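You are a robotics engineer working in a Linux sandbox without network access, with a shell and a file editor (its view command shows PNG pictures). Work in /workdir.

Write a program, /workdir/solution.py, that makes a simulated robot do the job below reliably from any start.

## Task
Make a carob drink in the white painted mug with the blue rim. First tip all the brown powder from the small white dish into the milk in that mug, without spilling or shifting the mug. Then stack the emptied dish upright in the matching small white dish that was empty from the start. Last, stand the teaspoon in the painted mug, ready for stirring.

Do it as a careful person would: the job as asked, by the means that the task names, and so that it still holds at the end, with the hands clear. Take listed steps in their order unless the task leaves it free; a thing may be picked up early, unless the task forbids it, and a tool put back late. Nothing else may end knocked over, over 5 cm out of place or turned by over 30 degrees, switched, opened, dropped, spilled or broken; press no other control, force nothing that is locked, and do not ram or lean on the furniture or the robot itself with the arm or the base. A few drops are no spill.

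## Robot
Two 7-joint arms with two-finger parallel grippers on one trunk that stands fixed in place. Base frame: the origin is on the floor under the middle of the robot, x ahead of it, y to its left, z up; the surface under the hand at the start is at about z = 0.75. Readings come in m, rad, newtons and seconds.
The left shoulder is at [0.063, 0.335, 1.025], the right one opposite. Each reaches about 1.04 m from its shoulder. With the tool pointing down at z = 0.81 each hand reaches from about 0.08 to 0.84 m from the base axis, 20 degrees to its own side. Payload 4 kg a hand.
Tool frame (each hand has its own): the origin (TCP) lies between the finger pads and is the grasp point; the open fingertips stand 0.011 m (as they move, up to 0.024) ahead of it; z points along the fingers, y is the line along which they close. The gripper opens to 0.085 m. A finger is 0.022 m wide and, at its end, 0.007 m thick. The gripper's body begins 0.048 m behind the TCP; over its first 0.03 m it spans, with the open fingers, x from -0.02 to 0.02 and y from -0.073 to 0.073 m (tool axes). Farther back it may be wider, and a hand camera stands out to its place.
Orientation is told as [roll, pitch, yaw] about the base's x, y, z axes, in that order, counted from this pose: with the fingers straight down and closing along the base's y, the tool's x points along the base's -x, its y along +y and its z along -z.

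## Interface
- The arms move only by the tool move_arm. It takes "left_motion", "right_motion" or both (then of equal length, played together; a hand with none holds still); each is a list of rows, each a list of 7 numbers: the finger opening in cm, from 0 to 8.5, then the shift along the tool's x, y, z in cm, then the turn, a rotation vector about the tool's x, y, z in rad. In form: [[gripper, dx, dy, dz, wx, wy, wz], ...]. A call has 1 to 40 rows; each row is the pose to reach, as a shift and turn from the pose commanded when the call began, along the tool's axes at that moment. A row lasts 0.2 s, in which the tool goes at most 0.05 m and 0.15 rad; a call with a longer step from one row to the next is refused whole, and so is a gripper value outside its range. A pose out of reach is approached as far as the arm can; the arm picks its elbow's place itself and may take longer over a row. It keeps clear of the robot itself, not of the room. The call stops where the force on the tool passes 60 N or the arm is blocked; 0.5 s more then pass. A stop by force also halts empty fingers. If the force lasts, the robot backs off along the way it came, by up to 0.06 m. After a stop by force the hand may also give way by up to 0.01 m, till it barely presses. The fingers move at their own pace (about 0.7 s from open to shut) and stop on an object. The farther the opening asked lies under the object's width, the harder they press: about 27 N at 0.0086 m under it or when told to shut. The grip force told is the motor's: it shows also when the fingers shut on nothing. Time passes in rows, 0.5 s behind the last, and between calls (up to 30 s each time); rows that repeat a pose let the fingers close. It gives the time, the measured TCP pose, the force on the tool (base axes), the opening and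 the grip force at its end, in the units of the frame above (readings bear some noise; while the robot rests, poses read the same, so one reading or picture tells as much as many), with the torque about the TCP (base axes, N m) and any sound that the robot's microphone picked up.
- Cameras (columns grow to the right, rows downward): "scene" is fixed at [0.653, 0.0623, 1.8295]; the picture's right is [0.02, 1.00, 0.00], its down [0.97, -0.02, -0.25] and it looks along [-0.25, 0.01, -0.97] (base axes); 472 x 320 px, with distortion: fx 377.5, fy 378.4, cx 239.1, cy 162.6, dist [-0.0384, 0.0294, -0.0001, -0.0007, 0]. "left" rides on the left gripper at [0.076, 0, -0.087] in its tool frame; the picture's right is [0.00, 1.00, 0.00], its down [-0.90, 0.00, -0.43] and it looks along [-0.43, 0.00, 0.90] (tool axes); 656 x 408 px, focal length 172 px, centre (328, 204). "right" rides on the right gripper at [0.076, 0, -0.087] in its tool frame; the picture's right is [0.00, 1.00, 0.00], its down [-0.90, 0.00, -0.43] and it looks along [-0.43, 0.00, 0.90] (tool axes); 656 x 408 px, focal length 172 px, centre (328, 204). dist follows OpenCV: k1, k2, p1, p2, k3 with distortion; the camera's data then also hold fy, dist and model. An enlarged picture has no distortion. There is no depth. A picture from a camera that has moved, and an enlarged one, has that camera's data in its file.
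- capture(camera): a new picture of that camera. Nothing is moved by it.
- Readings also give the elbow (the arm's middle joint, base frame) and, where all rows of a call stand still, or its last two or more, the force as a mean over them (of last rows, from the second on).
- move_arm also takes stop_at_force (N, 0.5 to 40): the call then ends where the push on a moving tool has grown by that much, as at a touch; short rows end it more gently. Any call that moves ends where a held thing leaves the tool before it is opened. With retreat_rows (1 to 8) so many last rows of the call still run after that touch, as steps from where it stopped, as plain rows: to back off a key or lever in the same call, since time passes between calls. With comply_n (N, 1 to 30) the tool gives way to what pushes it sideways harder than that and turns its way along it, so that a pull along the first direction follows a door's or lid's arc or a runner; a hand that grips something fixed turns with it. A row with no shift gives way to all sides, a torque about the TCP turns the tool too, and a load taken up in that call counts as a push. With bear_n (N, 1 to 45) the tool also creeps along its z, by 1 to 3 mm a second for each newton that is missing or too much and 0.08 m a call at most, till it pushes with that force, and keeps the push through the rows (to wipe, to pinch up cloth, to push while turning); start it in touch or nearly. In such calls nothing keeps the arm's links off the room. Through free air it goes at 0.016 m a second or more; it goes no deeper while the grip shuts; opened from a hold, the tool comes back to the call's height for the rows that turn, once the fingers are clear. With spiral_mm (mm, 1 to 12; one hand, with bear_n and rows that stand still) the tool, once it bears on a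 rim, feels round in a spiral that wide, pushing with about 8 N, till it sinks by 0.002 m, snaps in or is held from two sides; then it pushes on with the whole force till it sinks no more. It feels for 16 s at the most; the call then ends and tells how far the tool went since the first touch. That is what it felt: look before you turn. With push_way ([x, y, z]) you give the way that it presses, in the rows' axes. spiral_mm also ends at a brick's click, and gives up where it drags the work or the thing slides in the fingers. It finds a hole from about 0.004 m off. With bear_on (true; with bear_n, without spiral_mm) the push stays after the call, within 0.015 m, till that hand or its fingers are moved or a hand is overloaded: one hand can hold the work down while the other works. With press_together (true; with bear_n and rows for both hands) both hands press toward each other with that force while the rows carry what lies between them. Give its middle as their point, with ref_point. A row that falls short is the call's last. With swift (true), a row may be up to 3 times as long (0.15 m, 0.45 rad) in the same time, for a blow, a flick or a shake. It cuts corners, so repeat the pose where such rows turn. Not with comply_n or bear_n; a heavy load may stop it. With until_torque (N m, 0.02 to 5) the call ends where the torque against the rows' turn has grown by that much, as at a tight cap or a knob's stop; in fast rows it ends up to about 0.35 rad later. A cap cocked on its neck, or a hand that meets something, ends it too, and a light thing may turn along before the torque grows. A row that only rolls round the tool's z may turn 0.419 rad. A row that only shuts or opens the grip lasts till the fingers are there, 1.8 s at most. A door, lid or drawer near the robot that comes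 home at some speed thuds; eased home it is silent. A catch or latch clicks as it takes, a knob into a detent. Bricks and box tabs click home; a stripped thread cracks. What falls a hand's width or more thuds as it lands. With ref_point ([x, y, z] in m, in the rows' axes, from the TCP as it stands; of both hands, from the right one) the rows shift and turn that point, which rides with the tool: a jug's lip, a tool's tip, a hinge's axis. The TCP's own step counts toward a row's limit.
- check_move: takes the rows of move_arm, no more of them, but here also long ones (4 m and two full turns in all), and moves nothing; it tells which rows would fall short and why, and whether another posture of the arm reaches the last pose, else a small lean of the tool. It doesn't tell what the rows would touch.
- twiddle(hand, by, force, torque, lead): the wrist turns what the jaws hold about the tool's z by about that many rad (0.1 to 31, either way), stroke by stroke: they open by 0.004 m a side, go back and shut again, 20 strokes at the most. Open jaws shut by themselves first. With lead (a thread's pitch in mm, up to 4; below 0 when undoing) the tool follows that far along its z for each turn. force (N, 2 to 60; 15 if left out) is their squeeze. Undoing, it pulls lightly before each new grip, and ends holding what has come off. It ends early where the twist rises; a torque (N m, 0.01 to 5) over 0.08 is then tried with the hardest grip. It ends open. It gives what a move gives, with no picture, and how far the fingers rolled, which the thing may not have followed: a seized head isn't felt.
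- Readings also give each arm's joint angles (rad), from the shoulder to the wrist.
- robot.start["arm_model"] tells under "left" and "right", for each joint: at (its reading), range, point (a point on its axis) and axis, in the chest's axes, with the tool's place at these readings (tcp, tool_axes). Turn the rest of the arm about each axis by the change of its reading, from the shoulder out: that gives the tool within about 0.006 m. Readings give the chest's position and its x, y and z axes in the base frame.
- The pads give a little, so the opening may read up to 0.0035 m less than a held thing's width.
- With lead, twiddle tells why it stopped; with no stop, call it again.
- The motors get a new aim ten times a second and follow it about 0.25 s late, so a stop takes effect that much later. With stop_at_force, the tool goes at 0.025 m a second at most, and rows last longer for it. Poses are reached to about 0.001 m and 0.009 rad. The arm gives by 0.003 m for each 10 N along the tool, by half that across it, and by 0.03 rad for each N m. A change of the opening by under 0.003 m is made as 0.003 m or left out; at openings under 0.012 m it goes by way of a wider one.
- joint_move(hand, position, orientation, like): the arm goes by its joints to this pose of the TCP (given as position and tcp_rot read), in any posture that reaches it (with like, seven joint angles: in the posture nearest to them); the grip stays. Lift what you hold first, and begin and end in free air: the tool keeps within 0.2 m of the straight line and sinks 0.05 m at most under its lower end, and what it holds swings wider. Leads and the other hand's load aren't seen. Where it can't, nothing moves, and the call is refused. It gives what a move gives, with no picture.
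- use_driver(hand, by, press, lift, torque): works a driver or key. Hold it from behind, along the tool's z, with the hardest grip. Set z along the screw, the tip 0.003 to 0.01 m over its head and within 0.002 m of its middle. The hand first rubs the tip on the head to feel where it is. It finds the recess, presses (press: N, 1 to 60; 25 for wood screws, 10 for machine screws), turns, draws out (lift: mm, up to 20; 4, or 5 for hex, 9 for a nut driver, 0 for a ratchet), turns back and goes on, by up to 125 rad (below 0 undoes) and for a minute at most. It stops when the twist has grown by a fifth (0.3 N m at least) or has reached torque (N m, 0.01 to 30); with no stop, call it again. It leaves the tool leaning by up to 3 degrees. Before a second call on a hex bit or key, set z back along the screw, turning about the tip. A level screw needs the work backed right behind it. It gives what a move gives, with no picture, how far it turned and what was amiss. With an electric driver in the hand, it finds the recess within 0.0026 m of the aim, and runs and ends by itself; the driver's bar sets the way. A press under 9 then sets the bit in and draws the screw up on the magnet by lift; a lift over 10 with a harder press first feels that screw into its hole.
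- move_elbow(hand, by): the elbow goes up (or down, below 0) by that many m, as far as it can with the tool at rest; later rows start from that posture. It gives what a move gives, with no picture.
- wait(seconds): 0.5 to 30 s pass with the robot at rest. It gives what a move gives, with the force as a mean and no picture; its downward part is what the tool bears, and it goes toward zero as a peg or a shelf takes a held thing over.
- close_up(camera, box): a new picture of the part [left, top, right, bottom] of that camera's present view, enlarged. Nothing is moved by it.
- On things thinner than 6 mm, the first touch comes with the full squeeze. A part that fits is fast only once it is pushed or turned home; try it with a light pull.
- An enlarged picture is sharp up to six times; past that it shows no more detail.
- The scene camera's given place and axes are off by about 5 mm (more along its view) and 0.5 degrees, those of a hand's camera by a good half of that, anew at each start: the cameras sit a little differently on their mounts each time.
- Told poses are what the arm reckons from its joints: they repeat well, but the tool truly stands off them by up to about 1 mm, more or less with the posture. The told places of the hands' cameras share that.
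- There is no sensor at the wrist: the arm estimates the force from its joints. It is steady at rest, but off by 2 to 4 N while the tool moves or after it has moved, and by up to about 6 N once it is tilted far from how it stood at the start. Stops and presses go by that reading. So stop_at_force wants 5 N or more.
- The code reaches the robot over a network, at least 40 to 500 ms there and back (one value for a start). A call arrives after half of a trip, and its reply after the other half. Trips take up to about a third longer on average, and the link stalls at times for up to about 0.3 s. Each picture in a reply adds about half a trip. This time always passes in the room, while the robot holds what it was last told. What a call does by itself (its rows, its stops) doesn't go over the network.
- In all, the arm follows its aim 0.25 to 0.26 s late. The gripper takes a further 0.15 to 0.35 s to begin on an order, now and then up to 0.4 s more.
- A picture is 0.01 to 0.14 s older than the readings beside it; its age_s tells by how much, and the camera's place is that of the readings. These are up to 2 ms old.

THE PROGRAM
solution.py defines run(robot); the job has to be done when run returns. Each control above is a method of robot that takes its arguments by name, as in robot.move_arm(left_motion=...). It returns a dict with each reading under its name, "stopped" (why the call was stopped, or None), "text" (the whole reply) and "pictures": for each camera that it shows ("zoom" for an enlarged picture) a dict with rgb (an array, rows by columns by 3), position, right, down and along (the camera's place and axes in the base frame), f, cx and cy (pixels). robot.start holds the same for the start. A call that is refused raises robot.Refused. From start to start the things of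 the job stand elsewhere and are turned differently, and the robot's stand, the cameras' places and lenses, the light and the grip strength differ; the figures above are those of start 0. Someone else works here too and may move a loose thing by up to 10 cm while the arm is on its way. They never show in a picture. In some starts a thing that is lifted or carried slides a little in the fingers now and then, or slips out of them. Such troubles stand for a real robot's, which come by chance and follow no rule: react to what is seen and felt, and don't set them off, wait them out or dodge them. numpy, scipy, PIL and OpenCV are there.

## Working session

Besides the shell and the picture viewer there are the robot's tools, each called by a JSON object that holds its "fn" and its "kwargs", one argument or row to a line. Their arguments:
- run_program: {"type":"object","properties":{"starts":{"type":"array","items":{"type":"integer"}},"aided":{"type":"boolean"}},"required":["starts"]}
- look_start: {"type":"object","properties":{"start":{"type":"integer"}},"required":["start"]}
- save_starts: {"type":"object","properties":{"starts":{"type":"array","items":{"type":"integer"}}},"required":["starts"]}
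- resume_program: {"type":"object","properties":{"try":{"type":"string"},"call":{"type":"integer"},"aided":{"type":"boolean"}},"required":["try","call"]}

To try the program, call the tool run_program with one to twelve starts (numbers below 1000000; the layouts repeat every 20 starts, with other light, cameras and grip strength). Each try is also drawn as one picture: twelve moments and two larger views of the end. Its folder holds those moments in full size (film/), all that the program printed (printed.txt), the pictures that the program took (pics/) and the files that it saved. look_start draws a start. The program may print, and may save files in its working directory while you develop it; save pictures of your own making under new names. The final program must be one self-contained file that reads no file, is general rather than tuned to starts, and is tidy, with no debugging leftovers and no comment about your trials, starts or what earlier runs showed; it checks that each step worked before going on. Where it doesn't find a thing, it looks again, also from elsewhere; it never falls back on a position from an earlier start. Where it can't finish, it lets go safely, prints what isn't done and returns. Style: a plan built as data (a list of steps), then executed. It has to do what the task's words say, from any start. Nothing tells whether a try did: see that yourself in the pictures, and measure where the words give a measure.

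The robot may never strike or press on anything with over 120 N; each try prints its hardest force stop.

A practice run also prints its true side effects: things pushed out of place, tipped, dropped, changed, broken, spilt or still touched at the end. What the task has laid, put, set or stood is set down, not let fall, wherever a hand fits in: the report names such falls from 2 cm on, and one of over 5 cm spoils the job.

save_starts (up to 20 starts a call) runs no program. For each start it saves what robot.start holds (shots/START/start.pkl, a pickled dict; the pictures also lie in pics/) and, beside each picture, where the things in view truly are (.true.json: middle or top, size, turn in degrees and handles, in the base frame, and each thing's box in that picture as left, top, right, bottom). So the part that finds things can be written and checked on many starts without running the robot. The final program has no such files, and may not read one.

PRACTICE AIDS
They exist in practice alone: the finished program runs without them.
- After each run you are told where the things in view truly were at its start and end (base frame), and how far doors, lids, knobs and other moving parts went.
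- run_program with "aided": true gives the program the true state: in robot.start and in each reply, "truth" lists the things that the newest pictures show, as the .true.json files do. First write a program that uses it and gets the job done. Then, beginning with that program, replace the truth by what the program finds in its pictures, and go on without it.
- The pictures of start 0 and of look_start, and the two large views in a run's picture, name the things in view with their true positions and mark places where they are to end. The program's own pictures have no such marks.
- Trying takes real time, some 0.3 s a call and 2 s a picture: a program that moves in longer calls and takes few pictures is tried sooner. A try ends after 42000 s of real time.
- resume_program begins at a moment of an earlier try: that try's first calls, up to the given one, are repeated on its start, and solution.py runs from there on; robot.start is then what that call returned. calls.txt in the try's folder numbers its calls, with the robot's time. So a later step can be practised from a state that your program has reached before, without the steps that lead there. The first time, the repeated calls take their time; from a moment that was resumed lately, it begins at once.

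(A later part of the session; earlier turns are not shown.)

```bash
cd /workdir && cat dev/parts/4_* dev/parts/5_* dev/parts/6_*
```

```text
# ---------------------------------------------------------------------------- the robot

class Setback(Exception):
    """A step did not go as meant, and may be tried again."""


class NoWay(Setback):
    """No arm can make a motion."""


class Moved(Setback):
    """A thing has to be looked for again."""

    def __init__(self, thing, how="is no longer where it was"):
        super().__init__(f"the {thing.name} {how}")
        thing.lost = True


class Chain:
    """The kinematics of one arm, for many postures at once."""

    def __init__(self, model, chest):
        self.chest, self.tool = chest, pose(np.transpose(model["tool_axes"]), model["tcp"])
        self.rest, self.points = np.array(model["at"]), np.array(model["point"])
        self.axes = unit(np.array(model["axis"]))
        self.low, self.high = np.transpose(model["range"])

    def place(self, joints):
        """The tool's pose, and a point and the axis of each joint."""
        frame, points, axes = self.chest, [], []
        for angle, point, axis in zip((joints - self.rest).T, self.points, self.axes):
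            rotation = turn(axis, angle)
            rotation[:, :3, 3] = point - rotation[:, :3, :3] @ point
            frame = frame @ rotation
            points.append(frame[:, :3, :3] @ point + frame[:, :3, 3])
            axes.append(frame[:, :3, :3] @ axis)
        return frame @ self.tool, np.stack(points, 1), np.stack(axes, 1)

    def advance(self, joints, goal):
        """Postures a step nearer to the goal by the least joint motion, and where their joints were."""
        tool, points, axes = self.place(joints)
        error = np.hstack([goal[:, :3, 3] - tool[:, :3, 3],
                           np.cross(tool[:, :3, :3], goal[:, :3, :3], axis=1).sum(2) / 2])
        columns = np.concatenate([np.cross(axes, tool[:, None, :3, 3] - points), axes], axis=2)
        jacobian = np.swapaxes(columns, 1, 2)
        off_limits = 0.5 * (np.clip(joints, self.low + 0.22, self.high - 0.22) - joints)[..., None]
        rest = np.linalg.solve(jacobian @ columns + 2e-4 * np.eye(6), error[..., None] - jacobian @ off_limits)
        change = (off_limits + columns @ rest)[..., 0]
        change /= np.maximum(abs(change).max(1, keepdims=True) / 0.4, 1)
        return np.clip(joints + change, self.low + 0.03, self.high - 0.03), points

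    def strain(self, joints):
        """How near postures are to the joints' ends or to a straight wrist."""
        room = np.column_stack([joints - self.low, self.high - joints, abs(joints[:, 5]) + 0.05])
        return (np.maximum(1 - room / 0.45, 0) ** 2).sum(1)


def arm_spheres(tool, joint_points):
    """Centres of the spheres that cover the hand, the forearm and the upper arm."""
    shoulder, elbow, wrist = (joint_points[..., None, index, :] for index in (1, 3, 5))
    share = np.linspace(0.2, 1, 5)[:, None]
    centres = [apply(tool, HAND[:, :3]), wrist + (elbow - wrist) * share, elbow + (shoulder - elbow) * share]
    return np.concatenate(centres, axis=-2)


def gripper_hulls(opening):
    """Corners of convex pieces that cover what the hand's camera sees of its own gripper."""
    tip, inner = FINGER_TIP - 0.012 * (opening / WIDE_OPEN) ** 2, opening / 2
    sections = [(0.012, inner - 0.001, inner + 0.009, tip + 0.001),
                (0.012, inner - 0.001, inner + 0.016, tip - 0.036),
                (0.017, inner, inner + 0.03, tip - 0.044), (0.016, 0.006, 0.05 + inner / 2, -0.046),
                (0.02, 0.005, 0.06 + inner / 4, -0.055), (0.02, -0.01, 0.073, -0.075)]
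    for side in (1, -1):
        rings = [list(itertools.product((x, -x), (side * near, side * far), [z])) for x, near, far, z in sections]
        yield from (np.array(first + second) for first, second in zip(rings, rings[1:]))


class Camera:
    def __init__(self, robot, name, arm=None):
        self.robot, self.name, self.arm = robot, name, arm
        picture = robot.start.get("pictures", {}).get(name) or robot.capture(camera=name)["pictures"][name]
        self.whole = View(picture).moved(np.linalg.inv(self.carrier()))
        self.correction = None  # from where the camera is said to sit on its hand to where it does

    def carrier(self):
        return self.arm.pose if self.arm else np.eye(4)

    def take(self, box=None):
        """A view of the part [left, top, right, bottom] of the camera's field, or of all of it."""
        if box is None:
            picture = self.robot.capture(camera=self.name)["pictures"][self.name]
        else:
            picture = self.robot.close_up(camera=self.name, box=[int(edge) for edge in box])["pictures"]["zoom"]
        if self.correction is None:
            return View(picture)
        return View(picture).moved(self.arm.pose @ self.correction @ np.linalg.inv(self.arm.pose))

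    def calibrate(self):
        """Find how a hand's camera sits on its mount, from where it sees the wide open finger pads."""
        if self.correction is None and self.arm.width > WIDE_OPEN - 0.001:
            place = self.arm.pose @ shift(CAMERA_PLACE)
            view = self.take(self.frame(apply(place, PAD_EDGES.points), 0.008))
            found = fit(view, PAD_EDGES, place, [.0025, .0025, .003, .003, .003, .003], faint=0.03, pull=0.002)
            if found.score > 0.8:
                self.correction = shift(CAMERA_PLACE) @ np.linalg.inv(found.pose) @ self.arm.pose

    def frame(self, points, margin):
        """The box that holds the points with a margin; None where they lie out of the field."""
        view = copy.copy(self.whole).moved(self.carrier())
        pixels = view.project(points)
        if ((pixels > 0) & (pixels < view.size)).all(1).mean() < 0.3:
            return None
        pixels = np.clip(pixels, 0, view.size)
        extent = np.ptp(pixels, axis=0) + 2 * margin * view.scale(points.mean(0))
        size = view.size * np.clip((extent / view.size).max(), 1 / 6, 1)
        corner = np.clip((pixels.min(0) + pixels.max(0) - size) / 2, 0, view.size - size)
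        return np.r_[corner, corner + size].round()


class Arm:
    def __init__(self, robot, name):
        self.robot, self.name, self.side = robot, name, 1 if name == "left" else -1
        start = robot.start
        self.chain = Chain(start["arm_model"][name],
                           pose(np.transpose(start["chest axes"]), start["chest position"]))
        self.read(start)
        self.opening = min(self.width, WIDE_OPEN)
        self.held = None  # the thing in the fingers
        self.hold = None  # its pose in the tool frame
        self.camera = Camera(robot, name, self)

    def read(self, reply):
        rotation = Rotation.from_euler("xyz", reply[f"{self.name}_tcp_rot"]).as_matrix()
        self.pose = pose(rotation @ np.diag([-1, 1, -1]), reply[f"{self.name}_position"])
        self.joints = np.array(reply[f"{self.name}_joint angles"])
        self.width = reply[f"{self.name}_grip_width"]

    def spheres(self):
        return arm_spheres(self.pose, self.chain.place(self.joints[None])[1][0]), ARM_RADII

    def rows(self, poses):
        relative = np.linalg.inv(self.pose) @ np.array(poses)
        rows = np.column_stack([np.full(len(poses), self.opening * 100), relative[:, :3, 3] * 100,
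                                Rotation.from_matrix(relative[:, :3, :3]).as_rotvec()])
        return {f"{self.name}_motion": rows.round(5).tolist()}

    def can_follow(self, poses):
        """Ask the robot about as much of a path as one question holds."""
        distance, angle = apart(np.array([self.pose, *poses[:-1]]), np.array(poses))
        count = min(40, ((distance.cumsum() < 3.9) & (angle.cumsum() < 3.9 * pi)).sum())
        return "fall short" not in self.robot.check_move(**self.rows(poses[:count]))["text"]

    def follow(self, poses, pace=BRISK, **options):
        """Move through the poses. True if a touch that was asked for ended the move."""
        steps = []
        for start, end in zip([self.pose, *poses], poses):
            count = max(1, math.ceil(max(np.divide(apart(start, end), pace)) - 1e-6))
            steps += [between(start, end, index / count) for index in range(1, count + 1)]
        for first in range(0, len(steps), 40):
            part = steps[first:first + 40]
            reply = self.robot.move_arm(**self.rows(part), **options)
            self.read(reply)
            if self.held:
                self.held.pose = self.pose @ self.hold
                if self.width < EMPTY_GRIP:
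                    lost, self.held = self.held, None
                    raise Moved(lost, "slipped out of the fingers")
            if reply["stopped"] and "stop_at_force" in options:
                return True
            distance, angle = apart(part[-1], self.pose)
            if distance > 0.012 or angle > 0.05:
                raise Setback(f"the {self.name} hand stopped {distance:.3f} m and {angle:.2f} rad short")
        return False

    def swing_to(self, goal):
        """Rise into free air and go from there to a pose by the joints, in an easy posture."""
        up_and_in = Z - 0.3 * unit(self.pose[:3, 3] * [1, 1, 0])
        self.follow([shift(max(FREE_AIR_Z - self.pose[2, 3], 0) * up_and_in) @ self.pose])
        posture = np.array([EASY_POSTURE])
        for _ in range(40):
            posture = self.chain.advance(posture, goal[None])[0]
        angles = Rotation.from_matrix(goal[:3, :3] @ np.diag([-1, 1, -1])).as_euler("xyz")
        self.read(self.robot.joint_move(hand=self.name, position=goal[:3, 3].tolist(),
                                        orientation=angles.tolist(), like=posture[0].tolist()))

    def rise(self, by, pace=GENTLE):
        self.follow([raised(self.pose, by)], pace)

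    def rise_clear(self):
        """Go straight up till the fingertips and what they hold are at carrying height."""
        lowest = apply(self.held.pose, self.held.spheres[:, :3])[:, 2].min() - 0.01 if self.held else np.inf
        lack = TABLE_Z + CARRY_HEIGHT - min(lowest, self.pose[2, 3] - FINGER_TIP)
        if lack > 0.005:
            self.rise(lack, CARRYING)

    def touch_down(self, at_most):
        """Lower the hand till it feels something. False if it never does."""
        return self.follow([raised(self.pose, -at_most)], CREEPING, stop_at_force=5)

    def set_fingers(self, opening):
        self.opening = opening
        self.follow([self.pose])

    def let_go(self):
        self.held = None
        self.set_fingers(AJAR)


# ---------------------------------------------------------------------------- choosing motions

@dataclass
class Motion:
    """A family of tool paths: path(hold, *choice), where `hold` is the thing's pose in the tool."""
    path: Callable
    choices: tuple  # the values that each parameter may take
    dislike: Callable = lambda *choice: 0.0
    load: Thing = None  # what the hand carries
    target: Thing = None  # what the fingertips and the load are meant to come close to


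@dataclass
class Route:
    """A way for an arm through some motions."""
    arm: Arm
    hold: np.ndarray
    cost: float
    joints: np.ndarray  # the posture at its end
    legs: tuple = ()  # for each motion, the choice and the poses, with those that lead up to it

    def end(self):
        return self.legs[-1][1][-1] if self.legs else self.arm.pose


class Surroundings:
    """What an arm has to keep clear of."""

    def __init__(self, clutter, things, other_arm):
        self.clutter, self.things, self.other_arm = clutter, things, other_arm.spheres()

    def gaps(self, centres, radii, delicate=0, target=None):
        """Each sphere's gap to what is around. The first few may near the table and the target."""
        room = centres[..., 2] - TABLE_Z
        room[:, :delicate] = np.inf
        for thing in self.things:
            first = delicate if thing is target else 0
            for x, radius, top in thing.posts:
                offset = centres[:, first:] - (thing.pose @ [x, 0, top, 1])[:3]
                beside = np.hypot(offset[..., 0], offset[..., 1]) - radius
                distance = np.hypot(np.maximum(beside, 0), np.maximum(offset[..., 2], 0))
                room[:, first:] = np.minimum(room[:, first:], distance)
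        others, other_radii = self.other_arm
        nearest = cdist(centres[:, ::3].reshape(-1, 3), others[::2]) - other_radii[::2] - 0.03
        room[:, ::3] = np.minimum(room[:, ::3], nearest.min(1).reshape(len(room), -1))
        cells = np.round((centres - [*WORK_AREA[0], TABLE_Z]) / MAP_CELL).astype(int)
        cells = np.clip(cells, 0, np.array(self.clutter.shape) - 1)
        return np.minimum(room, self.clutter[tuple(np.moveaxis(cells, -1, 0))]) - radii


def rehearse(chain, joints, paths, loads, surroundings, target):
    """Play tool paths through. Gives the cost of each (infinite if it fails) and the last postures.

    `loads` holds the spheres of the carried thing in the tool frame, for each path.
    """
    def gaps(tool, joint_points, delicate=0):
        centres = np.hstack([apply(tool, loads[alive, :, :3]), arm_spheres(tool, joint_points)])
        return surroundings.gaps(centres, radii, delicate, target)

    joints, cost, strain = joints.copy(), np.zeros(len(paths)), np.zeros(len(paths))
    alive, radii = np.arange(len(paths)), np.r_[loads[0, :, 3], ARM_RADII]
    ample, least = 0.012 + 0.5 * radii, np.full((len(paths), len(radii)), np.inf)
    # A hand that stands close to something at the outset has the first stretch to get away.
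    excused = np.maximum(ample - gaps(paths[:, 0], chain.place(joints)[1]), 0)
    for index in range(1, paths.shape[1]):
        start, end = paths[alive, index - 1], paths[alive, index]
        by, about = difference(start, end)
        count = math.ceil(max(abs(by).max() / 0.03, np.linalg.norm(about, axis=1).max() / 0.15))
        for share in [*np.linspace(0, 1, count + 1)[1:], 1]:
            tool = displaced(start, by * share, about * share)
            moved, joint_points = chain.advance(joints[alive], tool)
            cost[alive] += 0.15 * np.linalg.norm(moved - joints[alive], axis=1)
            joints[alive] = moved
            strain[alive] = np.maximum(strain[alive], chain.strain(moved))
            now = gaps(tool, joint_points, loads.shape[1] + 2 if index > LEAD else 0)
            least[alive] = np.minimum(least[alive], now + (index == 1) * (1 - share) * excused[alive])
        distance, angle = apart(chain.place(joints[alive])[0], end)
        alive = alive[(distance < 0.004) & (angle < 0.03) & (least[alive].min(1) > 0)]
        if not len(alive):
            break
    total = np.full(len(paths), np.inf)
    total[alive] = (cost + 5 * strain + 4 * (np.maximum(1 - least / ample, 0) ** 2).sum(1))[alive]
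    return total, joints


def led_up(start, paths):
    """The paths with poses in front that lead up to them, and which path each came from.

    The hand turns about the vertical the short way round and, if that is far, also the long way.
    """
    swing = difference(start, paths[:, 0])[1][:, 2]
    far = np.flatnonzero(abs(swing) > pi / 2)
    rows = np.r_[np.arange(len(paths)), far]
    extra = np.r_[np.zeros(len(paths)), -2 * pi * np.sign(swing[far])]
    lead = []
    for share in np.arange(LEAD) / LEAD:
        direct = between(start, paths[rows, 0], share)
        lead.append(displaced(direct, 0, np.outer(extra * share, Z)))
    return np.hstack([np.stack(lead, axis=1), paths[rows]]), rows


def extend(routes, motion, surroundings):
    """The cheapest ways to go on from these routes of one arm through one more motion."""
    choices = np.array(list(itertools.product(*motion.choices)))
    spheres = motion.load.spheres if motion.load else np.zeros((0, 4))
    paths, origins, loads = [], [], []
    for number, route in enumerate(routes):
        plain = np.stack(np.broadcast_arrays(*motion.path(route.hold, *choices.T)), axis=1)
        led, rows = led_up(route.end(), plain)
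        paths.append(led)
        origins += [(number, row) for row in rows]
        loads.append(np.column_stack([apply(route.hold, spheres[:, :3]), spheres[:, 3]]))
    paths, (parents, rows) = np.concatenate(paths), np.transpose(origins)
    joints = np.array([route.joints for route in routes])[parents]
    cost, joints = rehearse(routes[0].arm.chain, joints, paths, np.array(loads)[parents],
                            surroundings, motion.target)
    cost += np.array([route.cost for route in routes])[parents] + motion.dislike(*choices[rows].T)
    kept, children = [], Counter()
    for index in np.argsort(cost)[:np.isfinite(cost).sum()]:
        children[parents[index]] += 1
        if len(kept) < BEAM and children[parents[index]] <= max(3, 1.5 * BEAM / len(routes)):
            route = routes[parents[index]]
            kept.append(replace(route, cost=cost[index], joints=joints[index],
                                legs=route.legs + ((choices[rows[index]], paths[index, 1:]),)))
    return kept


def best_routes(job, arms, thing, holds, motions):
    """Routes through the motions, best first. `holds` lists (cost, pose of the thing in the tool)."""
    others = [other for other in job.things if other is not thing and not other.lost]
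    found = []
    for arm in arms:
        surroundings = Surroundings(job.clutter, others, job.other(arm))
        routes = [Route(arm, hold, cost, arm.joints) for cost, hold in holds]
        for motion in motions:
            routes = routes and extend(routes, motion, surroundings)
        found += routes
    return sorted(found, key=lambda route: route.cost)


def begin(job, arms, thing, holds, motions):
    """Take the best route that the robot confirms, as far as the first pose of its first motion.

    Gives the arm, the hold and the choice for that motion.
    """
    for route in best_routes(job, arms, thing, holds, motions):
        arm, (choice, poses) = route.arm, route.legs[0]
        if arm.can_follow([step for _, steps in route.legs for step in steps]):
            if thing and not arm.held:
                arm.opening = AJAR
            arm.follow(poses[:LEAD], CARRYING if arm.held else BRISK)
            return arm, route.hold, choice
    raise NoWay("no clear way is within reach")


def carry(job, arm, *motions):
    """Begin motions with what the arm holds. Gives the choice for the first."""
    return begin(job, [arm], arm.held, [(0, arm.hold)], motions)[2]


# ---------------------------------------------------------------------------- keeping track

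class Job:
    """The robot's arms and cameras, and what they have found out about the table."""

    def __init__(self, robot):
        self.robot = robot
        self.arms = [Arm(robot, "left"), Arm(robot, "right")]
        self.cameras = [arm.camera for arm in self.arms] + [Camera(robot, "scene")]
        self.things = make_things()
        self.mug, self.spare, self.dish, self.spoon = self.things
        self.poured = False
        self.clutter = np.full((1, 1, 1), np.inf)  # how far each cell of space is from anything else
        self.room = np.zeros((1, 1))  # how much bare table lies round each cell of the work area

    def other(self, arm):
        return self.arms[arm is self.arms[0]]

    def holder(self, thing):
        return next((arm for arm in self.arms if arm.held is thing), None)

    def missing(self):
        return [thing for thing in self.things if thing.lost]

    def look(self, camera, box=None, showing=None, as_far_as=None):
        """A view in which the arms and what they hold, other than `showing`, are marked as in the way."""
        view = camera.take(box)
        depth = np.inf if as_far_as is None else math.dist(view.eye, as_far_as)
        for arm in self.arms:
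            if arm is camera.arm:
                for corners in gripper_hulls(arm.width):
                    view.hide_hull(apply(arm.pose, corners))
            else:
                view.hide_spheres(*arm.spheres(), depth)
            if arm.held not in (None, showing):
                view.hide_spheres(apply(arm.held.pose, arm.held.spheres[:, :3]), arm.held.spheres[:, 3], depth)
        return view

    def look_at(self, camera, thing, place, margin=0.035):
        points = apply(place, thing.outline.points)
        return self.look(camera, camera.frame(points, margin), thing, points.mean(0))

    def examine(self, camera, thing, guess, play):
        """The thing's pose if a close-up shows it near the guess, else None."""
        view = self.look_at(camera, thing, guess)
        fits = sorted(((fit(view, outline, guess, play), outline) for outline in thing.outlines),
                      key=lambda pair: -pair[0].score)
        found = fits[0][0]
        if not (found.good() and thing.looks_right(view, found.pose)):
            return None
        thing.outlines = [outline for _, outline in fits]
        return found.pose

    def find(self, thing, views):
        """Search the views for a thing and confirm it in a close-up. It stays lost if they don't show it."""
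        if thing is self.spoon and self.poured and not self.mug.lost and self.find_spoon_in_mug():
            return
        guesses = candidates(list(views.values()), thing.outline, *WORK_AREA, count=8)
        taken = [other.pose for other in self.things if not (other.lost or self.holder(other))]
        likely = []
        for guess in guesses:
            if all(math.dist(guess[:2, 3], other[:2, 3]) > 0.04 for other in taken):
                fits = [(fit(view, thing.outline, guess, thing.play(0.005)), camera)
                        for camera, view in views.items()]
                witnesses = sorted((pair for pair in fits if pair[0].seen > 0.5), key=lambda pair: -pair[0].score)[:2]
                if witnesses and witnesses[-1][0].score > 0.8 * GOOD_FIT:
                    likely.append(witnesses)
        for witnesses in sorted(likely, key=lambda pairs: -sum(found.score for found, _ in pairs)):
            for found, camera in sorted(witnesses, key=lambda pair: pair[1].arm is None):
                place = self.examine(camera, thing, found.pose, thing.play(0.004))
                if place is not None:
                    thing.pose = turned_to_handle(views.values(), place) if thing is self.mug else place
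                    thing.lost = False
                    return

    def find_spoon_in_mug(self):
        return None

    def map_clutter(self, views):
        (heights, table), cells = height_map(views), grid(*WORK_AREA, MAP_CELL, TABLE_Z)
        for thing in self.things:
            for x, radius, _ in thing.posts:
                under = np.linalg.norm((cells - (thing.pose @ [x, 0, 0, 1])[:3])[..., :2], axis=-1) < radius + 0.018
                heights[under] = 0
                table[under] = thing is self.spoon
        heights = ndimage.grey_opening(heights, 3)
        self.clutter = ndimage.distance_transform_edt(np.arange(0, 0.4, MAP_CELL) >= heights[..., None]) * MAP_CELL
        self.room = ndimage.distance_transform_edt(table & (heights == 0)) * MAP_CELL

    def confirm(self, arm, thing):
        """Pin a thing down with the hand's camera. It is a setback if the thing has been moved."""
        place = self.examine(arm.camera, thing, thing.pose, thing.play(0.006))
        if place is None or apart(place, thing.pose)[0] > 0.025:
            raise Moved(thing)
        thing.pose = place

    def check_hold(self, arm):
        """Measure how the held thing sits in the fingers, in which it may have slid. False if it isn't seen."""
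        thing = arm.held
        view = self.look_at(arm.camera, thing, thing.pose, margin=0.02)
        pivot = pose(thing.pose[:3, :3], (arm.pose @ [0, 0, 0.017, 1])[:3])
        near, far = (fit(view, thing.outline, thing.pose, np.multiply(thing.play_in_hand, slack), pivot, pull=0.012)
                     for slack in (1, 4))
        found = far if far.score > max(near.score + 0.15, 0.7) else near
        if found.good():
            thing.pose, arm.hold = found.pose, np.linalg.inv(arm.pose) @ found.pose
        return found.score > 0.7 * GOOD_FIT
```

```bash
cd /workdir && cat dev/parts/7_* dev/parts/8_*
```

```text
# ---------------------------------------------------------------------------- the motions

FINGERS_DOWN = turn(X, pi)  # with the hand's camera toward +x
BEARINGS = np.radians(np.arange(0, 360, 15))
# Where the left hand overlooks the table from (the right one opposite): x, y, z, degrees inward, of lean.
LOOKOUTS = [(0.38, 0.42, 1.10, 30, 48), (0.58, 0.38, 1.10, 72, 50), (0.44, 0.22, 1.14, 5, 36)]


def lookout_pose(arm, lookout):
    x, y, z, inward, lean = lookout
    return (shift([x, arm.side * y, z]) @ turn(Z, -arm.side * radians(inward))
            @ turn(Y, -radians(lean)) @ FINGERS_DOWN)


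def going(goal):
    """To one pose, or a little over it."""
    return Motion(lambda _, higher: [shift(np.outer(higher, Z)) @ goal], ([0, 0.05],), lambda higher: 40 * higher)


def pinch(place, lean, roll=0.0, facing=0.0):
    """The hold of a hand that has the lowest corner of its fingertips at this place on a thing."""
    orientation = turn(X, roll) @ turn(Y, -lean) @ turn(Z, facing) @ FINGERS_DOWN
    corner = (-np.sign(orientation[2, 0].round(6)) * FINGER_HALF_WIDTH, 0, FINGER_TIP)
    return np.linalg.inv(pinned(orientation, corner, place))


def dish_holds():
    """Pinches of the dish's wall by a hand that leans along the rim, so that it need not tip far."""
    height = 0.0105
    radius = DISH_RADIUS - (DISH_HEIGHT - height) * math.tan(DISH_FLARE) - 0.0031
    return [(abs(lean - 45) / 12, pinch((0, side * radius, height), radians(lean), -side * DISH_FLARE))
            for lean in (32, 45, 57) for side in (1, -1)]


def handle_holds():
    """Pinches of the spoon where its handle rises off the table, yet will stand clear of the milk."""
    return [(abs(lean - 0.5) * 3, pinch((-0.030 - 2 * FINGER_HALF_WIDTH * math.cos(lean), 0, 0), lean, 0, facing))
            for lean in np.radians([1, 10, 22, 38, 55]) for facing in (0, pi)]


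def neck_holds():
    """Pinches of the spoon's middle from many directions, for where its handle can't be had."""
    return [(abs(lean) * 2 + abs(roll) * 10, pinch((-0.016, 0, 0.01 * abs(roll)), lean, roll, facing))
            for lean in np.radians([-50, -25, 0, 25, 50]) for roll in np.radians([-18, 0, 18])
            for facing in (0, pi)]


def fetching(thing, resting_on=None):
    """From where the fingers hide none of the thing, to just over it, down, and up again."""
    def path(hold, bearing):
        grasp = np.linalg.inv(hold)
        pivot = np.zeros(3) if thing.is_round() else (grasp @ [0, 0, FINGER_TIP, 1])[:3]
        aside = -0.09 if thing.is_round() else -pivot[0] - 0.045 * grasp[0, 0] - 0.13 * grasp[0, 2]
        offsets = [(aside, 0, 0.11), (0, 0, 0.028), (0, 0, 0), (0, 0, CARRY_HEIGHT)]
        return [thing.pose @ pinned(turn(Z, bearing), pivot, pivot) @ shift(by) @ grasp for by in offsets]
    if thing.is_round():
        return Motion(path, (BEARINGS,), target=resting_on)
    # Jaws that shut a little askew on a handle square it up.
    return Motion(path, (np.radians([-8, 0, 8]),), lambda bearing: 25 * abs(bearing))


def laying(thing, room):
    """Over an open place on the table within easy reach, and down to just short of it."""
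    cells = np.argwhere(room[::5, ::5] > 0.08) * 5
    spots = WORK_AREA[0] + cells * MAP_CELL
    dislikes = (8 * np.linalg.norm(spots - thing.pose[:2, 3], axis=1) - 20 * np.minimum(room[tuple(cells.T)], 0.15)
                + 30 * abs(np.linalg.norm(spots, axis=1) - EASY_REACH))
    if not len(spots):
        raise Setback("there is no open place on the table")
    places = shift(np.column_stack([spots, np.full(len(spots), TABLE_Z)]))

    def path(hold, spot, bearing):
        grasp = places[np.int_(spot)] @ turn(Z, bearing) @ np.linalg.inv(hold)
        return [raised(grasp, CARRY_HEIGHT), raised(grasp, 0.012)]
    return Motion(path, (np.argsort(dislikes)[:8], BEARINGS[::3]),
                  lambda spot, bearing: dislikes[np.int_(spot)] + 3 * abs(np.cos(bearing)), thing)


@partial(np.vectorize, signature="()->(4,4)")
@cache
def tipped_dish(tilt):
    """The dish tipped toward +x, with its lip as low over the middle of the mug's rim as is safe."""
    dish, gap = pinned(turn(Y, tilt), (DISH_RADIUS - 0.003, 0, DISH_HEIGHT), (-0.008, 0, 0)), 0.008
    wall = np.linspace(circle(DISH_FOOT_RADIUS, 0, 90), circle(DISH_RADIUS, DISH_HEIGHT, 90), 9)
    wall = apply(dish, np.vstack(wall))
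    inside = np.maximum(MUG_INNER_RADIUS - np.hypot(wall[:, 0], wall[:, 1]), 0)
    near = inside < gap
    return raised(dish, MUG_HEIGHT + (np.sqrt(gap ** 2 - inside[near] ** 2) - wall[near, 2]).max(initial=0))


def grip_side(hold):
    """Whether the fingers are on the +y or the -y side of the dish."""
    return np.sign(np.linalg.inv(hold)[1, 3])


def pouring_pose(mug, hold, bearing, lip, tilt):
    """`bearing` is the way that the powder runs, `lip` how far round the rim from the fingers' way it leaves."""
    dish = shift(mug.pose[:3, 3]) @ turn(Z, bearing) @ tipped_dish(tilt) @ turn(Z, grip_side(hold) * lip)
    return dish @ np.linalg.inv(hold)


def pouring(dish, mug):
    """Over the mug, tipping as far as the arm comfortably can, and back."""
    def path(hold, bearing, lip, farthest):
        there = [pouring_pose(mug, hold, bearing, lip, share * farthest) for share in np.linspace(0, 1, 5)]
        return [raised(there[0], 0.02), *there[1:], *there[-2:0:-1], raised(there[0], 0.02)]

    def dislike(_, lip, farthest):
        return abs(lip - radians(45)) + 70 * (radians(150) - farthest) ** 2
    choices = (BEARINGS, np.radians([15, 35, 55, 80]), np.radians([122, 136, 148]))
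    return Motion(path, choices, dislike, dish, mug)


def stacking(dish, spare):
    """Down beside the lower dish, where the hand's camera sees past the upper one, then in like a hinge.

    The far edge of the upper dish dips in first and draws the lower dish along until they are in line.
    """
    def path(hold, bearing):
        side = grip_side(hold)
        hinge = np.array([0, -side * DISH_MOUTH_RADIUS, DISH_HEIGHT - NESTED_HEIGHT])
        peeks = [shift((-0.11, -0.05 * side, CARRY_HEIGHT)), shift((-0.055, -0.035 * side, 0.042))]
        dips = [pinned(turn(X, side * radians(tilt)), hinge, hinge + (0, -side * beyond, NESTED_HEIGHT + up))
                for tilt, beyond, up in ((20, -0.012, 0.018), (20, -0.012, -0.002), (20, 0.003, -0.002),
                                         (10, 0.005, 0), (0, 0.006, 0.002), (0, 0.006, 0.04))]
        return [shift(spare.pose[:3, 3]) @ turn(Z, bearing) @ each @ np.linalg.inv(hold)
                for each in (*peeks, *dips, shift((-0.08, 0, CARRY_HEIGHT)))]
    return Motion(path, (BEARINGS,), load=dish, target=spare)


def standing(spoon, mug):
    """Beside the mug, with the mug in view; the spoon swings upright, goes across and in; the hand leaves."""
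    def path(hold, bearing, side):
        def tool(slope, ahead, height):
            held = pinned(turn(Y, slope), spoon.tip(), (ahead, 0, height))
            return shift(mug.pose[:3, 3]) @ turn(Z, bearing) @ held @ grasp
        grasp, aside = np.linalg.inv(hold), shift(np.multiply.outer(side, Y))
        level = tool(0, 0.112 - 0.05 * grasp[0, 0] - 0.07 * grasp[0, 2], CARRY_HEIGHT + 0.03)
        above, deep = tool(SPOON_SLOPE, 0.004, MUG_HEIGHT + 0.022), tool(SPOON_SLOPE, 0.016, MUG_FLOOR + 0.012)
        back = deep @ shift(-0.045 * Z)
        return [level @ aside, above @ aside, above, deep, back, raised(back, 0.08)]
    return Motion(path, (BEARINGS, (0.12, -0.12)), load=spoon, target=mug)


# ---------------------------------------------------------------------------- the steps

def is_parked(arm, lookout=LOOKOUTS[0]):
    return max(apart(arm.pose, lookout_pose(arm, lookout))) < 0.06


def park(job, lookout=LOOKOUTS[0]):
    """Take the empty hands up and away from the things."""
    for arm in job.arms:
        if not (arm.held or is_parked(arm, lookout)):
            arm.rise_clear()
            try:
                begin(job, [arm], None, [(0, np.eye(4))], [going(lookout_pose(arm, lookout))])
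            except NoWay:
                arm.swing_to(lookout_pose(arm, lookout))


def overview(job, lookout):
    park(job, lookout)
    for arm in job.arms:
        arm.camera.calibrate()
    return {camera: job.look(camera, OVERVIEW if camera.arm and not camera.arm.held else None)
            for camera in job.cameras}


def search(job):
    """Find the things that are lost, from other lookouts if need be. Gives the last views."""
    for lookout in LOOKOUTS:
        views = overview(job, lookout)
        for thing in job.missing():
            job.find(thing, views)
        if not job.missing():
            park(job)
            return views
    raise Setback(f"the {job.missing()[0].name} is not to be seen")


def survey(job):
    """Find the things of the job, and map what else stands on the table."""
    sideways = overview(job, LOOKOUTS[1])
    job.map_clutter([*search(job).values(), *(sideways[arm.camera] for arm in job.arms)])


def pick_up(job, thing, holds, *later):
    """Grip and lift a thing with the hand and the hold that suit the later motions best."""
    motion = fetching(thing, resting_on=job.spare if thing.pose[2, 3] > TABLE_Z + 0.005 else None)
    arm, hold, choice = begin(job, job.arms, thing, holds, [motion, *later])
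    job.confirm(arm, thing)
    arm.follow([motion.path(hold, *choice)[1]], CARRYING)
    job.confirm(arm, thing)
    grasp = motion.path(hold, *choice)[2]
    if thing is job.spoon:
        arm.follow([raised(grasp, 0.008)], GENTLE)
        if not arm.touch_down(0.018):
            raise Moved(thing)
        arm.rise(0.0003)
    elif arm.follow([grasp], GENTLE, stop_at_force=10):
        raise Moved(thing)
    arm.set_fingers(0)
    if not EMPTY_GRIP < arm.width < WIDEST_GRIP:
        arm.let_go()
        raise Moved(thing, "was missed by the fingers")
    arm.held, arm.hold = thing, hold
    arm.rise_clear()
    return arm


def put_down(job, arm):
    """Set what the hand holds on an open part of the table."""
    thing, motion = arm.held, laying(arm.held, job.room)
    choice = carry(job, arm, motion)
    if not arm.follow(motion.path(arm.hold, *choice)[1:], GENTLE, stop_at_force=8) and not arm.touch_down(0.025):
        raise Setback(f"the {thing.name} did not meet the table")
    arm.let_go()
    thing.lost = True
    arm.rise_clear()


def take_dish(job):
    later = [] if job.poured else [pouring(job.dish, job.mug)]
    arm = pick_up(job, job.dish, dish_holds(), *later, stacking(job.dish, job.spare))
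    if not job.check_hold(arm):
        raise NoWay("the dish is not held as meant")


def powder_left(job, arm):
    """The area of powder that the hand's camera sees in the dish that it holds."""
    view, cell = job.look_at(arm.camera, job.dish, job.dish.pose, margin=0.005), 0.0005
    mouth = grid([-DISH_RADIUS] * 2, [DISH_RADIUS] * 2, cell, DISH_HEIGHT)
    inside = np.hypot(mouth[..., 0], mouth[..., 1]) < DISH_MOUTH_RADIUS - 0.002
    mouth = apply(job.dish.pose, mouth)
    colour = view.sample(view.redness(job.mug.pose[:3, 3]), mouth)[inside & (view.sample(view.clear, mouth) > 0.99)]
    return (colour > np.percentile(colour, 30) + BROWN).sum() * cell ** 2


def pour(job):
    arm = job.holder(job.dish)
    bearing, lip, farthest = carry(job, arm, pouring(job.dish, job.mug), stacking(job.dish, job.spare))

    def tip_to(tilt, pace):
        now = tilt_of(job.dish.pose)
        tilts = np.linspace(now, tilt, 2 + int(abs(tilt - now) / (0.95 * pace[1])))[1:]
        arm.follow([pouring_pose(job.mug, arm.hold, bearing, lip, each) for each in tilts], pace)

    try:
        for tilt in np.radians([40, 62]):
            job.check_hold(arm)
            tip_to(tilt, GENTLE)
            job.confirm(arm, job.mug)
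        for _ in range(4):
            tip_to(farthest, POURING)
            job.robot.wait(seconds=1)
            left = powder_left(job, arm)
            if left < SPECK:
                break
            tip_to(farthest - radians(25), CARRYING)
        job.poured = left < 15 * SPECK
    finally:
        if arm.held:
            tip_to(0, CARRYING)
    job.dish.looks_right = white_rim
    arm.rise_clear()


def stack(job):
    arm, motion = job.holder(job.dish), stacking(job.dish, job.spare)
    choice = carry(job, arm, motion)
    for stage in (1, 2):
        job.check_hold(arm)
        job.confirm(arm, job.spare)
        arm.follow([motion.path(arm.hold, *choice)[stage]], CARRYING)
    dipped, *drawn, out, clear = motion.path(arm.hold, *choice)[3:]
    if arm.follow([dipped], GENTLE, stop_at_force=8):
        raise Setback("the dish met the other one's rim")
    if not arm.follow(drawn, EASING, stop_at_force=8) and not arm.touch_down(0.012):
        raise Moved(job.spare)
    arm.let_go()
    job.spare.pose = shift([*job.dish.pose[:2, 3], TABLE_Z])
    arm.follow([out, clear], GENTLE)
    seen = (job.examine(camera, job.dish, raised(job.spare.pose, NESTED_HEIGHT), [.004, .004, .002, .05, .05, 0])
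            for camera in (arm.camera, *job.cameras))
    job.dish.pose = next((place for place in seen if place is not None), None)
    if job.dish.pose is None:
        raise Moved(job.dish, "did not stay on the other one")


def is_stacked(job):
    if job.dish.lost or job.holder(job.dish):
        return False
    nested = raised(job.spare.pose, NESTED_HEIGHT)
    return apart(job.dish.pose, nested)[0] < 0.012 and tilt_of(job.dish.pose) < radians(5)


def take_spoon(job):
    try:
        pick_up(job, job.spoon, handle_holds(), standing(job.spoon, job.mug))
    except NoWay:
        put_down(job, pick_up(job, job.spoon, neck_holds(), laying(job.spoon, job.room)))
        search(job)
        pick_up(job, job.spoon, handle_holds(), standing(job.spoon, job.mug))


def stand_spoon(job):
    arm, motion = job.holder(job.spoon), standing(job.spoon, job.mug)
    choice = carry(job, arm, motion)
    job.confirm(arm, job.mug)
    if arm.width > ON_EDGE:
        job.check_hold(arm)
    _, upright, above, deep, back, clear = motion.path(arm.hold, *choice)
    arm.follow([upright, above], CARRYING)
    if arm.follow([deep], GENTLE, stop_at_force=8):
        arm.follow([above], GENTLE)
        raise Setback("the teaspoon met something on its way into the mug")
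    fingertips = apply(arm.pose, np.array([(side * FINGER_HALF_WIDTH, 0, FINGER_TIP) for side in (1, -1)]))
    arm.touch_down(np.clip(fingertips[:, 2].min() - (TABLE_Z + MUG_HEIGHT - DRY_DEPTH), 0.001, 0.02))
    arm.let_go()
    job.spoon.lost = True
    arm.follow([back, clear], GENTLE)
    search(job)


def spoon_stands(job):
    return not (job.spoon.lost or job.holder(job.spoon)) and job.spoon.pose[2, 3] > TABLE_Z + MUG_HEIGHT / 2


@dataclass
class Step:
    what: str
    action: Callable
    done: Callable  # the check that it has worked
    needs: "Step" = None  # an earlier step that has to be repeated if it has come undone


TAKE_DISH = Step("pick up the dish of powder", take_dish, lambda job: job.holder(job.dish))
TAKE_SPOON = Step("pick up the teaspoon", take_spoon, lambda job: job.holder(job.spoon))
CLEAR_HANDS = Step("take the hands clear", park, lambda job: all(map(is_parked, job.arms)))
PLAN = [
    Step("find the mug, the dishes and the teaspoon", survey, lambda job: job.room.any() and not job.missing()),
    TAKE_DISH,
    Step("tip the powder into the mug", pour, lambda job: job.poured, needs=TAKE_DISH),
    Step("stack the emptied dish in the other one", stack, is_stacked, needs=TAKE_DISH),
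    CLEAR_HANDS,
    TAKE_SPOON,
    Step("stand the teaspoon in the mug", stand_spoon, spoon_stands, needs=TAKE_SPOON),
    CLEAR_HANDS,
]


def recover(job, setback):
    """Get clear and find what is lost. Where there was no way, start afresh with empty hands."""
    for arm in job.arms:
        arm.rise_clear()
    if job.missing():
        search(job)
    if isinstance(setback, NoWay):
        withdraw(job)
        survey(job)


def withdraw(job):
    for arm in job.arms:
        if arm.held:
            arm.rise_clear()
            put_down(job, arm)
    park(job)


def carry_out(job, step):
    """Work at a step till its check holds. False if it never does."""
    setback = None
    for _ in range(ATTEMPTS):
        try:
            if setback:
                recover(job, setback)
            for each in filter(None, (step.needs, step)):
                if not (step.done(job) or each.done(job)):
                    each.action(job)
            if step.done(job):
                return True
            raise Setback("it has not worked")
        except (Setback, job.robot.Refused) as error:
            setback = error
            print(f"{step.what}: {error}")
    return False


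def run(robot):
    job = Job(robot)
    for number, step in enumerate(PLAN):
        if not carry_out(job, step):
            carry_out(job, replace(CLEAR_HANDS, action=withdraw))
            print("Not done: " + "; ".join(each.what for each in PLAN[number:] if not each.done(job)))
            return
```

```bash
cd /workdir && cat dev/debug.py dev/x_collect.py dev/t_data.py dev/sub.py dev/lg.sh dev/t_plan.py dev/par.sh; ls runs | tail -30
```

```text
# ======================= dev-only instrumentation
import time as _time, traceback as _tb
np.set_printoptions(precision=3, suppress=True, linewidth=200)
_L = []; _S = {'truth': [], 't': 0, 'tiles': [], 'fit': None}
def _log(*a): _L.append(f"{_S['t']:6.1f} " + ' '.join(str(x) for x in a))
class _Spy:
    def __init__(s, r): s._r = r; s.start = r.start; s.Refused = r.Refused; s.n = 0
    def __getattr__(s, k):
        f = getattr(s._r, k)
        def g(**kw):
            r = f(**kw); s.n += 1; _S['n'] = s.n; _S['r'] = r
            _S['truth'] = r.get('truth', _S['truth']); _S['t'] = r.get('time_s', _S['t'])
            if k == 'check_move' and 'fall short' in r['text']: _log('CHECK', r['text'][:140].replace('\n', ' '))
            if k == 'move_arm':
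                ex = [l for l in r['text'].split('\n') if not l.startswith(('left_', 'right_', 'time_s', 'chest', 'left joints', 'right joints'))]
                h = 'left' if 'left_motion' in kw else 'right'
                if ex: _log(f'#{s.n}', 'EXTRA', ' '.join(ex)[:110], r[h + '_position'], 'F', r[h + '_force'], 'w', r[h + '_grip_width'])
            return r
        return g
def _err(thing, P):
    nm = {'painted mug': 'painted mug', 'teaspoon': 'teaspoon'}.get(thing.name, 'small dish'); out = []
    for t in _S['truth']:
        if t['name'] != nm: continue
        c = np.array(t['centre'], float); y = radians(t['yaw'])
        if nm == 'painted mug': c -= 0.0185 * np.array([math.cos(y), math.sin(y), 0])
        e = (P @ [0, 0, {'painted mug': .051, 'teaspoon': .007}.get(nm, .013), 1])[:3] - c
        out.append((np.linalg.norm(e), f"err {(e*1000).round(1)} tilt {math.degrees(math.acos(min(1,P[2,2]))):.1f}/{t['tilt']}"))
    return min(out)[1] if out else f"at {P[:3,3]} tilt {math.degrees(math.acos(min(1,P[2,2]))):.1f}"
_fit0 = fit
def fit(view, outline, *a, **k):
    f = _fit0(view, outline, *a, **k); old = _S['prev'] = _S['fit']; _S['alt'] = ''
    if outline is OVERTURNED_SPOON_EDGE: _S['alt'] = 'FLIP'
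    if old and old[0] is view and old[1] is not outline and len(outline.headings) > 1:
        _S['alt'] = f"{'FLIP' if (outline if f.score > old[2].score else old[1]) is OVERTURNED_SPOON_EDGE else 'up'}(other {min(f.score, old[2].score):.2f})"
        if old[2].score >= f.score: return f
    _S['fit'] = (view, outline, f); _S['args'] = (a, k); return f
_D = []
def _keep(kind, thing, arm):
    v, o, f = _S['fit']; d = dict(v.__dict__); d['log'] = np.clip(np.exp(v.log) - 16, 0, 255).round().astype(np.uint8); d['clear'] = np.packbits(v.clear > .5)
    if _S['truth']: _D.append(dict(kind=kind, name=thing.name, view=d, args=_S['args'], truth=_S['truth'], n=_S['n'], pose=f.pose, tool=arm and arm.pose, hold=arm and arm.hold))
def _tile(label, view=None):
    v, o, f = _S['fit']; im = np.clip(np.exp((view or v).log) - 16, 0, 255).astype(np.uint8)
    im[(view or v).clear < .5, 2] = 140
    if view is None:
        for u in v.project(apply(f.pose, o.points)): cv2.circle(im, tuple(int(x) for x in np.clip(u, -99, 9999).round()), 1, (255, 0, 0), -1)
    im = cv2.resize(im, (328, 204), interpolation=cv2.INTER_AREA); cv2.putText(im, f"#{_S['n']} {label}", (2, 12), 0, .42, (0, 160, 0), 1, cv2.LINE_AA); _S['tiles'].append(im)
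_ex0 = Job.examine
def _ex(s, camera, thing, guess, play):
    P = _ex0(s, camera, thing, guess, play); f = _S['fit'][2]; _keep('see', thing, camera.arm)
    _log(f"#{_S['n']} see {thing.name} by {camera.name}: {'ok' if P is not None else 'NO'} {f.score:.2f}/{f.seen:.2f} d={apart(f.pose,guess)[0]*1000:.1f}", _S['alt'], _err(thing, f.pose)); _tile(f'{thing.name} {f.score:.2f}/{f.seen:.2f}'); return P
Job.examine = _ex
_ch0 = Job.check_hold
def _ch(s, arm):
    h = arm.hold; t = arm.held
    try: return _ch0(s, arm)
    finally:
        far = _S['fit'][2]
        if t.pose is not far.pose: _S['fit'] = _S['prev']
        _keep('hold', t, arm); f = _S['fit'][2]; d, w = difference(h, np.linalg.inv(arm.pose) @ f.pose)
        _log(f"#{_S['n']} hold {f.score:.2f}/{f.seen:.2f} (far {far.score:.2f}) w={arm.width} d={(d*1000).round(1)} r={np.degrees(w).round(1)}", _err(t, f.pose)); _tile(f'hold {f.score:.2f}/{f.seen:.2f}')
Job.check_hold = _ch
_cf0 = Arm.can_follow; _br0 = best_routes; _b0 = begin
def best_routes(*a):
    t = _time.process_time(); R = _br0(*a); _S['cpu'] = _time.process_time() - t
    for r in R: _S['route'] = r; yield r
def begin(job, arms, thing, holds, motions):
    out = _b0(job, arms, thing, holds, motions); r = _S['route']
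    _log(f"#{_S['n']} ROUTE", thing and thing.name, r.arm.name, f'hold{[i for i,h in enumerate(holds) if h[1] is r.hold][0]} cost {r.cost:.1f}', *[np.degrees(c).round().astype(int) for c, _ in r.legs], f"{_S['cpu']:.0f}s q", r.arm.joints.round(2)); return out
_lk0 = Job.look
def _lk(s, *a, **k): _S['view'] = _lk0(s, *a, **k); return _S['view']
Job.look = _lk
def _watch(name, label):
    f0 = globals().get(name)
    def f(*a, **k):
        v = f0(*a, **k); _log(f"#{_S['n']}", name, label(v)); _tile(f'{name} {label(v)}', _S['view']); return v
    if f0: globals()[name] = f
_watch('powder_left', lambda v: f'{v*1e6:.1f}mm2')
_mc0 = Job.map_clutter
def _pack(v):
    d = dict(v.__dict__); d['log'] = np.clip(np.exp(v.log) - 16, 0, 255).round().astype(np.uint8); d['clear'] = np.packbits(v.clear > .5); return d
def _mc(s, views):
    import pickle; _mc0(s, views)
    st = {k: v for k, v in {**s.robot.start, **_S['r']}.items() if k != 'pictures'}; st['pictures'] = s.robot.start['pictures']
    pickle.dump(dict(views=[_pack(v) for v in views], start=st, poses=[t.pose for t in s.things], truth=_S['truth']), open(f"state{_S['n']}.pkl", 'wb'))
    _log('MAP calibrated', [a.camera.correction is not None for a in s.arms])
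Job.map_clutter = _mc
_print = print
def print(*a): _log('PRINT', *a); _print(*a)
_run0 = run
def run(robot):
    try: _run0(_Spy(robot))
    except Exception: _print(_tb.format_exc()[-900:])
    finally:
        open('log.txt', 'w').write('\n'.join(_L) + '\n'); T = _S['tiles'][-40:]
        if _D: import pickle; pickle.dump(_D, open('fits.pkl', 'wb'))
        if T:
            T += [np.zeros_like(T[0])] * (-len(T) % 5)
            cv2.imwrite('looks.png', np.vstack([np.hstack(T[i:i+5]) for i in range(0, len(T), 5)])[..., ::-1])
def _mugshots(s):
    for c in s.cameras:
        v = s.look_at(c, s.mug, s.mug.pose, margin=0.04)
        _D.append(dict(kind='mug', name='teaspoon', view=_pack(v), truth=_S['truth'], n=_S['n'], pose=s.mug.pose, cam=c.name))
def _fs(s):
    _mugshots(s); t = [t for t in _S['truth'] if t['name'] == 'teaspoon']
    if t and t[0]['centre'][2] > 0.8:
        s.spoon.pose = shift(t[0]['centre']); s.spoon.lost = False; return True
Job.find_spoon_in_mug = _fs
def _extra(job):
    _mugshots(job); views = overview(job, LOOKOUTS[0])
    for g in candidates(list(views.values()), SPOON_EDGE, *WORK_AREA, count=5):
        fits = sorted(((_fit0(v, SPOON_EDGE, g, job.spoon.play(.005)), c) for c, v in views.items()), key=lambda p: -p[0].score * (p[0].seen > .5))
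        for f, c in fits[:2]:
            _D.append(dict(kind='cand', name='teaspoon', view=_pack(job.look_at(c, job.spoon, f.pose)), truth=_S['truth'], n=_S['n'], pose=f.pose, cam=c.name, scores=[p[0].score for p in fits], true=apart(g, job.spoon.pose)[0] < .02))
    _S['x'] = 1
PLAN.insert(5, Step('collect', _extra, lambda job: 'x' in _S))
exec(open('/workdir/dev/t_common.py').read())
def entries(pattern,kind=None,name=None):
    for f in sorted(glob.glob(f'/workdir/runs/{pattern}/fits.pkl')):
        for e in pickle.load(open(f,'rb')):
            if kind not in (None,e['kind']) or (name and name not in e['name']): continue
            v=View.__new__(View); v.__dict__.update(e['view']); e['rgb']=v.log; v.log=np.log(v.log.astype(np.float32)+16)
            v.clear=np.unpackbits(v.clear)[:v.log.shape[0]*v.log.shape[1]].reshape(v.log.shape[:2]).astype(np.float32)
            e['v']=v; e['run']=f.split('/')[-2]; yield e
def true_of(e,P):
    nm={'painted mug':'painted mug','teaspoon':'teaspoon'}.get(e['name'],'small dish'); c=(P@[0,0,{'painted mug':.051,'teaspoon':.007}.get(nm,.013),1])[:3]
    t=min((t for t in e['truth'] if t['name']==nm),key=lambda t:np.linalg.norm(c-t['centre'])); return (c-t['centre'])*1000,t
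def overlay(e,outline,P,col=(255,0,0),im=None):
    im=e['rgb'].copy() if im is None else im
    for u in e['v'].project(apply(P,outline.points)): cv2.circle(im,tuple(int(x) for x in np.clip(u,-99,9999).round()),1,col,-1)
    return im
def sheet(T,cols,out,w=None):
    T=[cv2.resize(t,(w or 656,int((w or 656)*408/656)),interpolation=cv2.INTER_AREA) for t in T]; T+=[T[0]*0]*(-len(T)%cols)
    Image.fromarray(np.vstack([np.hstack(T[i:i+cols]) for i in range(0,len(T),cols)])).save(out)
def unpack(d):
    v=View.__new__(View); v.__dict__.update(d); v.rgb=v.log; v.log=np.log(v.log.astype(np.float32)+16)
    v.clear=np.unpackbits(v.clear)[:v.log.shape[0]*v.log.shape[1]].reshape(v.log.shape[:2]).astype(np.float32); return v
class _F: pass
def state(run):
    d=pickle.load(open(sorted(glob.glob(f'/workdir/runs/{run}/state*.pkl'),key=lambda f:(len(f),f))[0],'rb')); r=_F(); r.start=d['start']; job=Job(r)
    for t,p in zip(job.things,d['poses']): t.pose,t.lost=p,False
    job.views=[unpack(v) for v in d['views']]; job.map_clutter(job.views); return job
def draw(job,k=2):
    H=(job.clutter==0).sum(2)*MAP_CELL
    im=cv2.applyColorMap((np.clip(H/0.2,0,1)*255).astype(np.uint8),cv2.COLORMAP_TURBO)[...,::-1].copy(); im[H==0]=255; im[(job.room==0)&(H==0)]=200
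    im=cv2.resize(im,None,fx=k,fy=k,interpolation=cv2.INTER_NEAREST); im[-1]=0; im[:,-1]=0; return im
def describe(R,holds):
    if not R: return 'NONE'
    r=R[0]; return f'{r.arm.name} hold{[i for i,h in enumerate(holds) if h[1] is r.hold][0]} cost {r.cost:.1f} '+' '.join(str(np.degrees(c).round().astype(int)) for c,_ in r.legs)
def sub(p,*pairs):
    import glob
    p=glob.glob('/workdir/dev/parts/'+p+'*')[0] if '/' not in p else p; s=open(p).read()
    for a,b in pairs:
        if isinstance(a,tuple):
            i=s.index(a[0]); j=s.index(a[1],i) if a[1] else len(s); s=s[:i]+b+s[j:]
        else:
            assert a in s,(p,a); s=s.replace(a,b)
    open(p,'w').write(s)
#!/bin/sh
# lg.sh RUN [from-pattern]
awk "/${2:-.}/{f=1} f" /workdir/runs/$1/log.txt | sed -E 's/stopped in row//; s/the force on the tool changed by as much as was asked; the commanded pose now ?l?/TOUCH/; s/; the commanded pose is now the measured one//; s/  +/ /g; s/painted //; s/ hand\)/)/' | cut -c1-170
exec(open('/workdir/dev/t_common.py').read())
class Fake:
    def __init__(s,d): s.start=dict(d['state'],arm_model=d['arm_model'],pictures={k:d[k] for k in('left','right','scene')})
def make_job(d):
    T=truths(d['truth']); job=Job(Fake(d))
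    job.mug.pose,job.spare.pose,job.dish.pose,job.spoon.pose=T['mug'],shift(T['spare'][:3,3]),shift(T['powder'][:3,3]),T['spoon']
    for t in job.things: t.lost=False
    job.map_clutter([View(d[k]) for k in ('scene','left_wide','right_wide')]); return job
def describe(R,holds):
    if not R: return 'NONE'
    r=R[0]; return f'{r.arm.name} hold{[i for i,h in enumerate(holds) if h[1] is r.hold][0]} cost {r.cost:.1f} '+' '.join(str(np.degrees(c).round().astype(int)) for c,_ in r.legs)
if __name__=='__main__':
  for s,d in surveys([int(a) for a in sys.argv[1:]]):
    job=make_job(d); t=time.time(); H=dish_holds()
    R=best_routes(job,job.arms,job.dish,H,[fetching(job.dish),pouring(job.dish,job.mug),stacking(job.dish,job.spare)])
    line=f'{s:2d} dish {describe(R,H)} {time.time()-t:.0f}s'; t=time.time(); H=handle_holds(); job.dish.pose=raised(job.spare.pose,NESTED_HEIGHT)
    R=best_routes(job,job.arms,job.spoon,H,[fetching(job.spoon),standing(job.spoon,job.mug)])
    print(line,f'| spoon {describe(R,H)} {time.time()-t:.0f}s',flush=True)
#!/bin/sh
export OMP_NUM_THREADS=1 OPENBLAS_NUM_THREADS=1
python3 $1 0 1 2 3 4 5 6 7 8 9 > /tmp/a.txt 2>&1 &
python3 $1 10 11 12 13 14 15 16 17 18 19 > /tmp/b.txt 2>&1; wait; cat /tmp/a.txt /tmp/b.txt
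014_start13
014_start15
014_start17
014_start18
014_start3
014_start5
014_start8
015_start1
015_start15
015_start17
015_start18
016_start1
016_start12
016_start15
016_start17
016_start18
016_start20
016_start23
016_start35
017_start1
017_start13
017_start2
017_start6
019_start50
019_start52
019_start55
019_start57
019_start58
019_start59
020_start59
```

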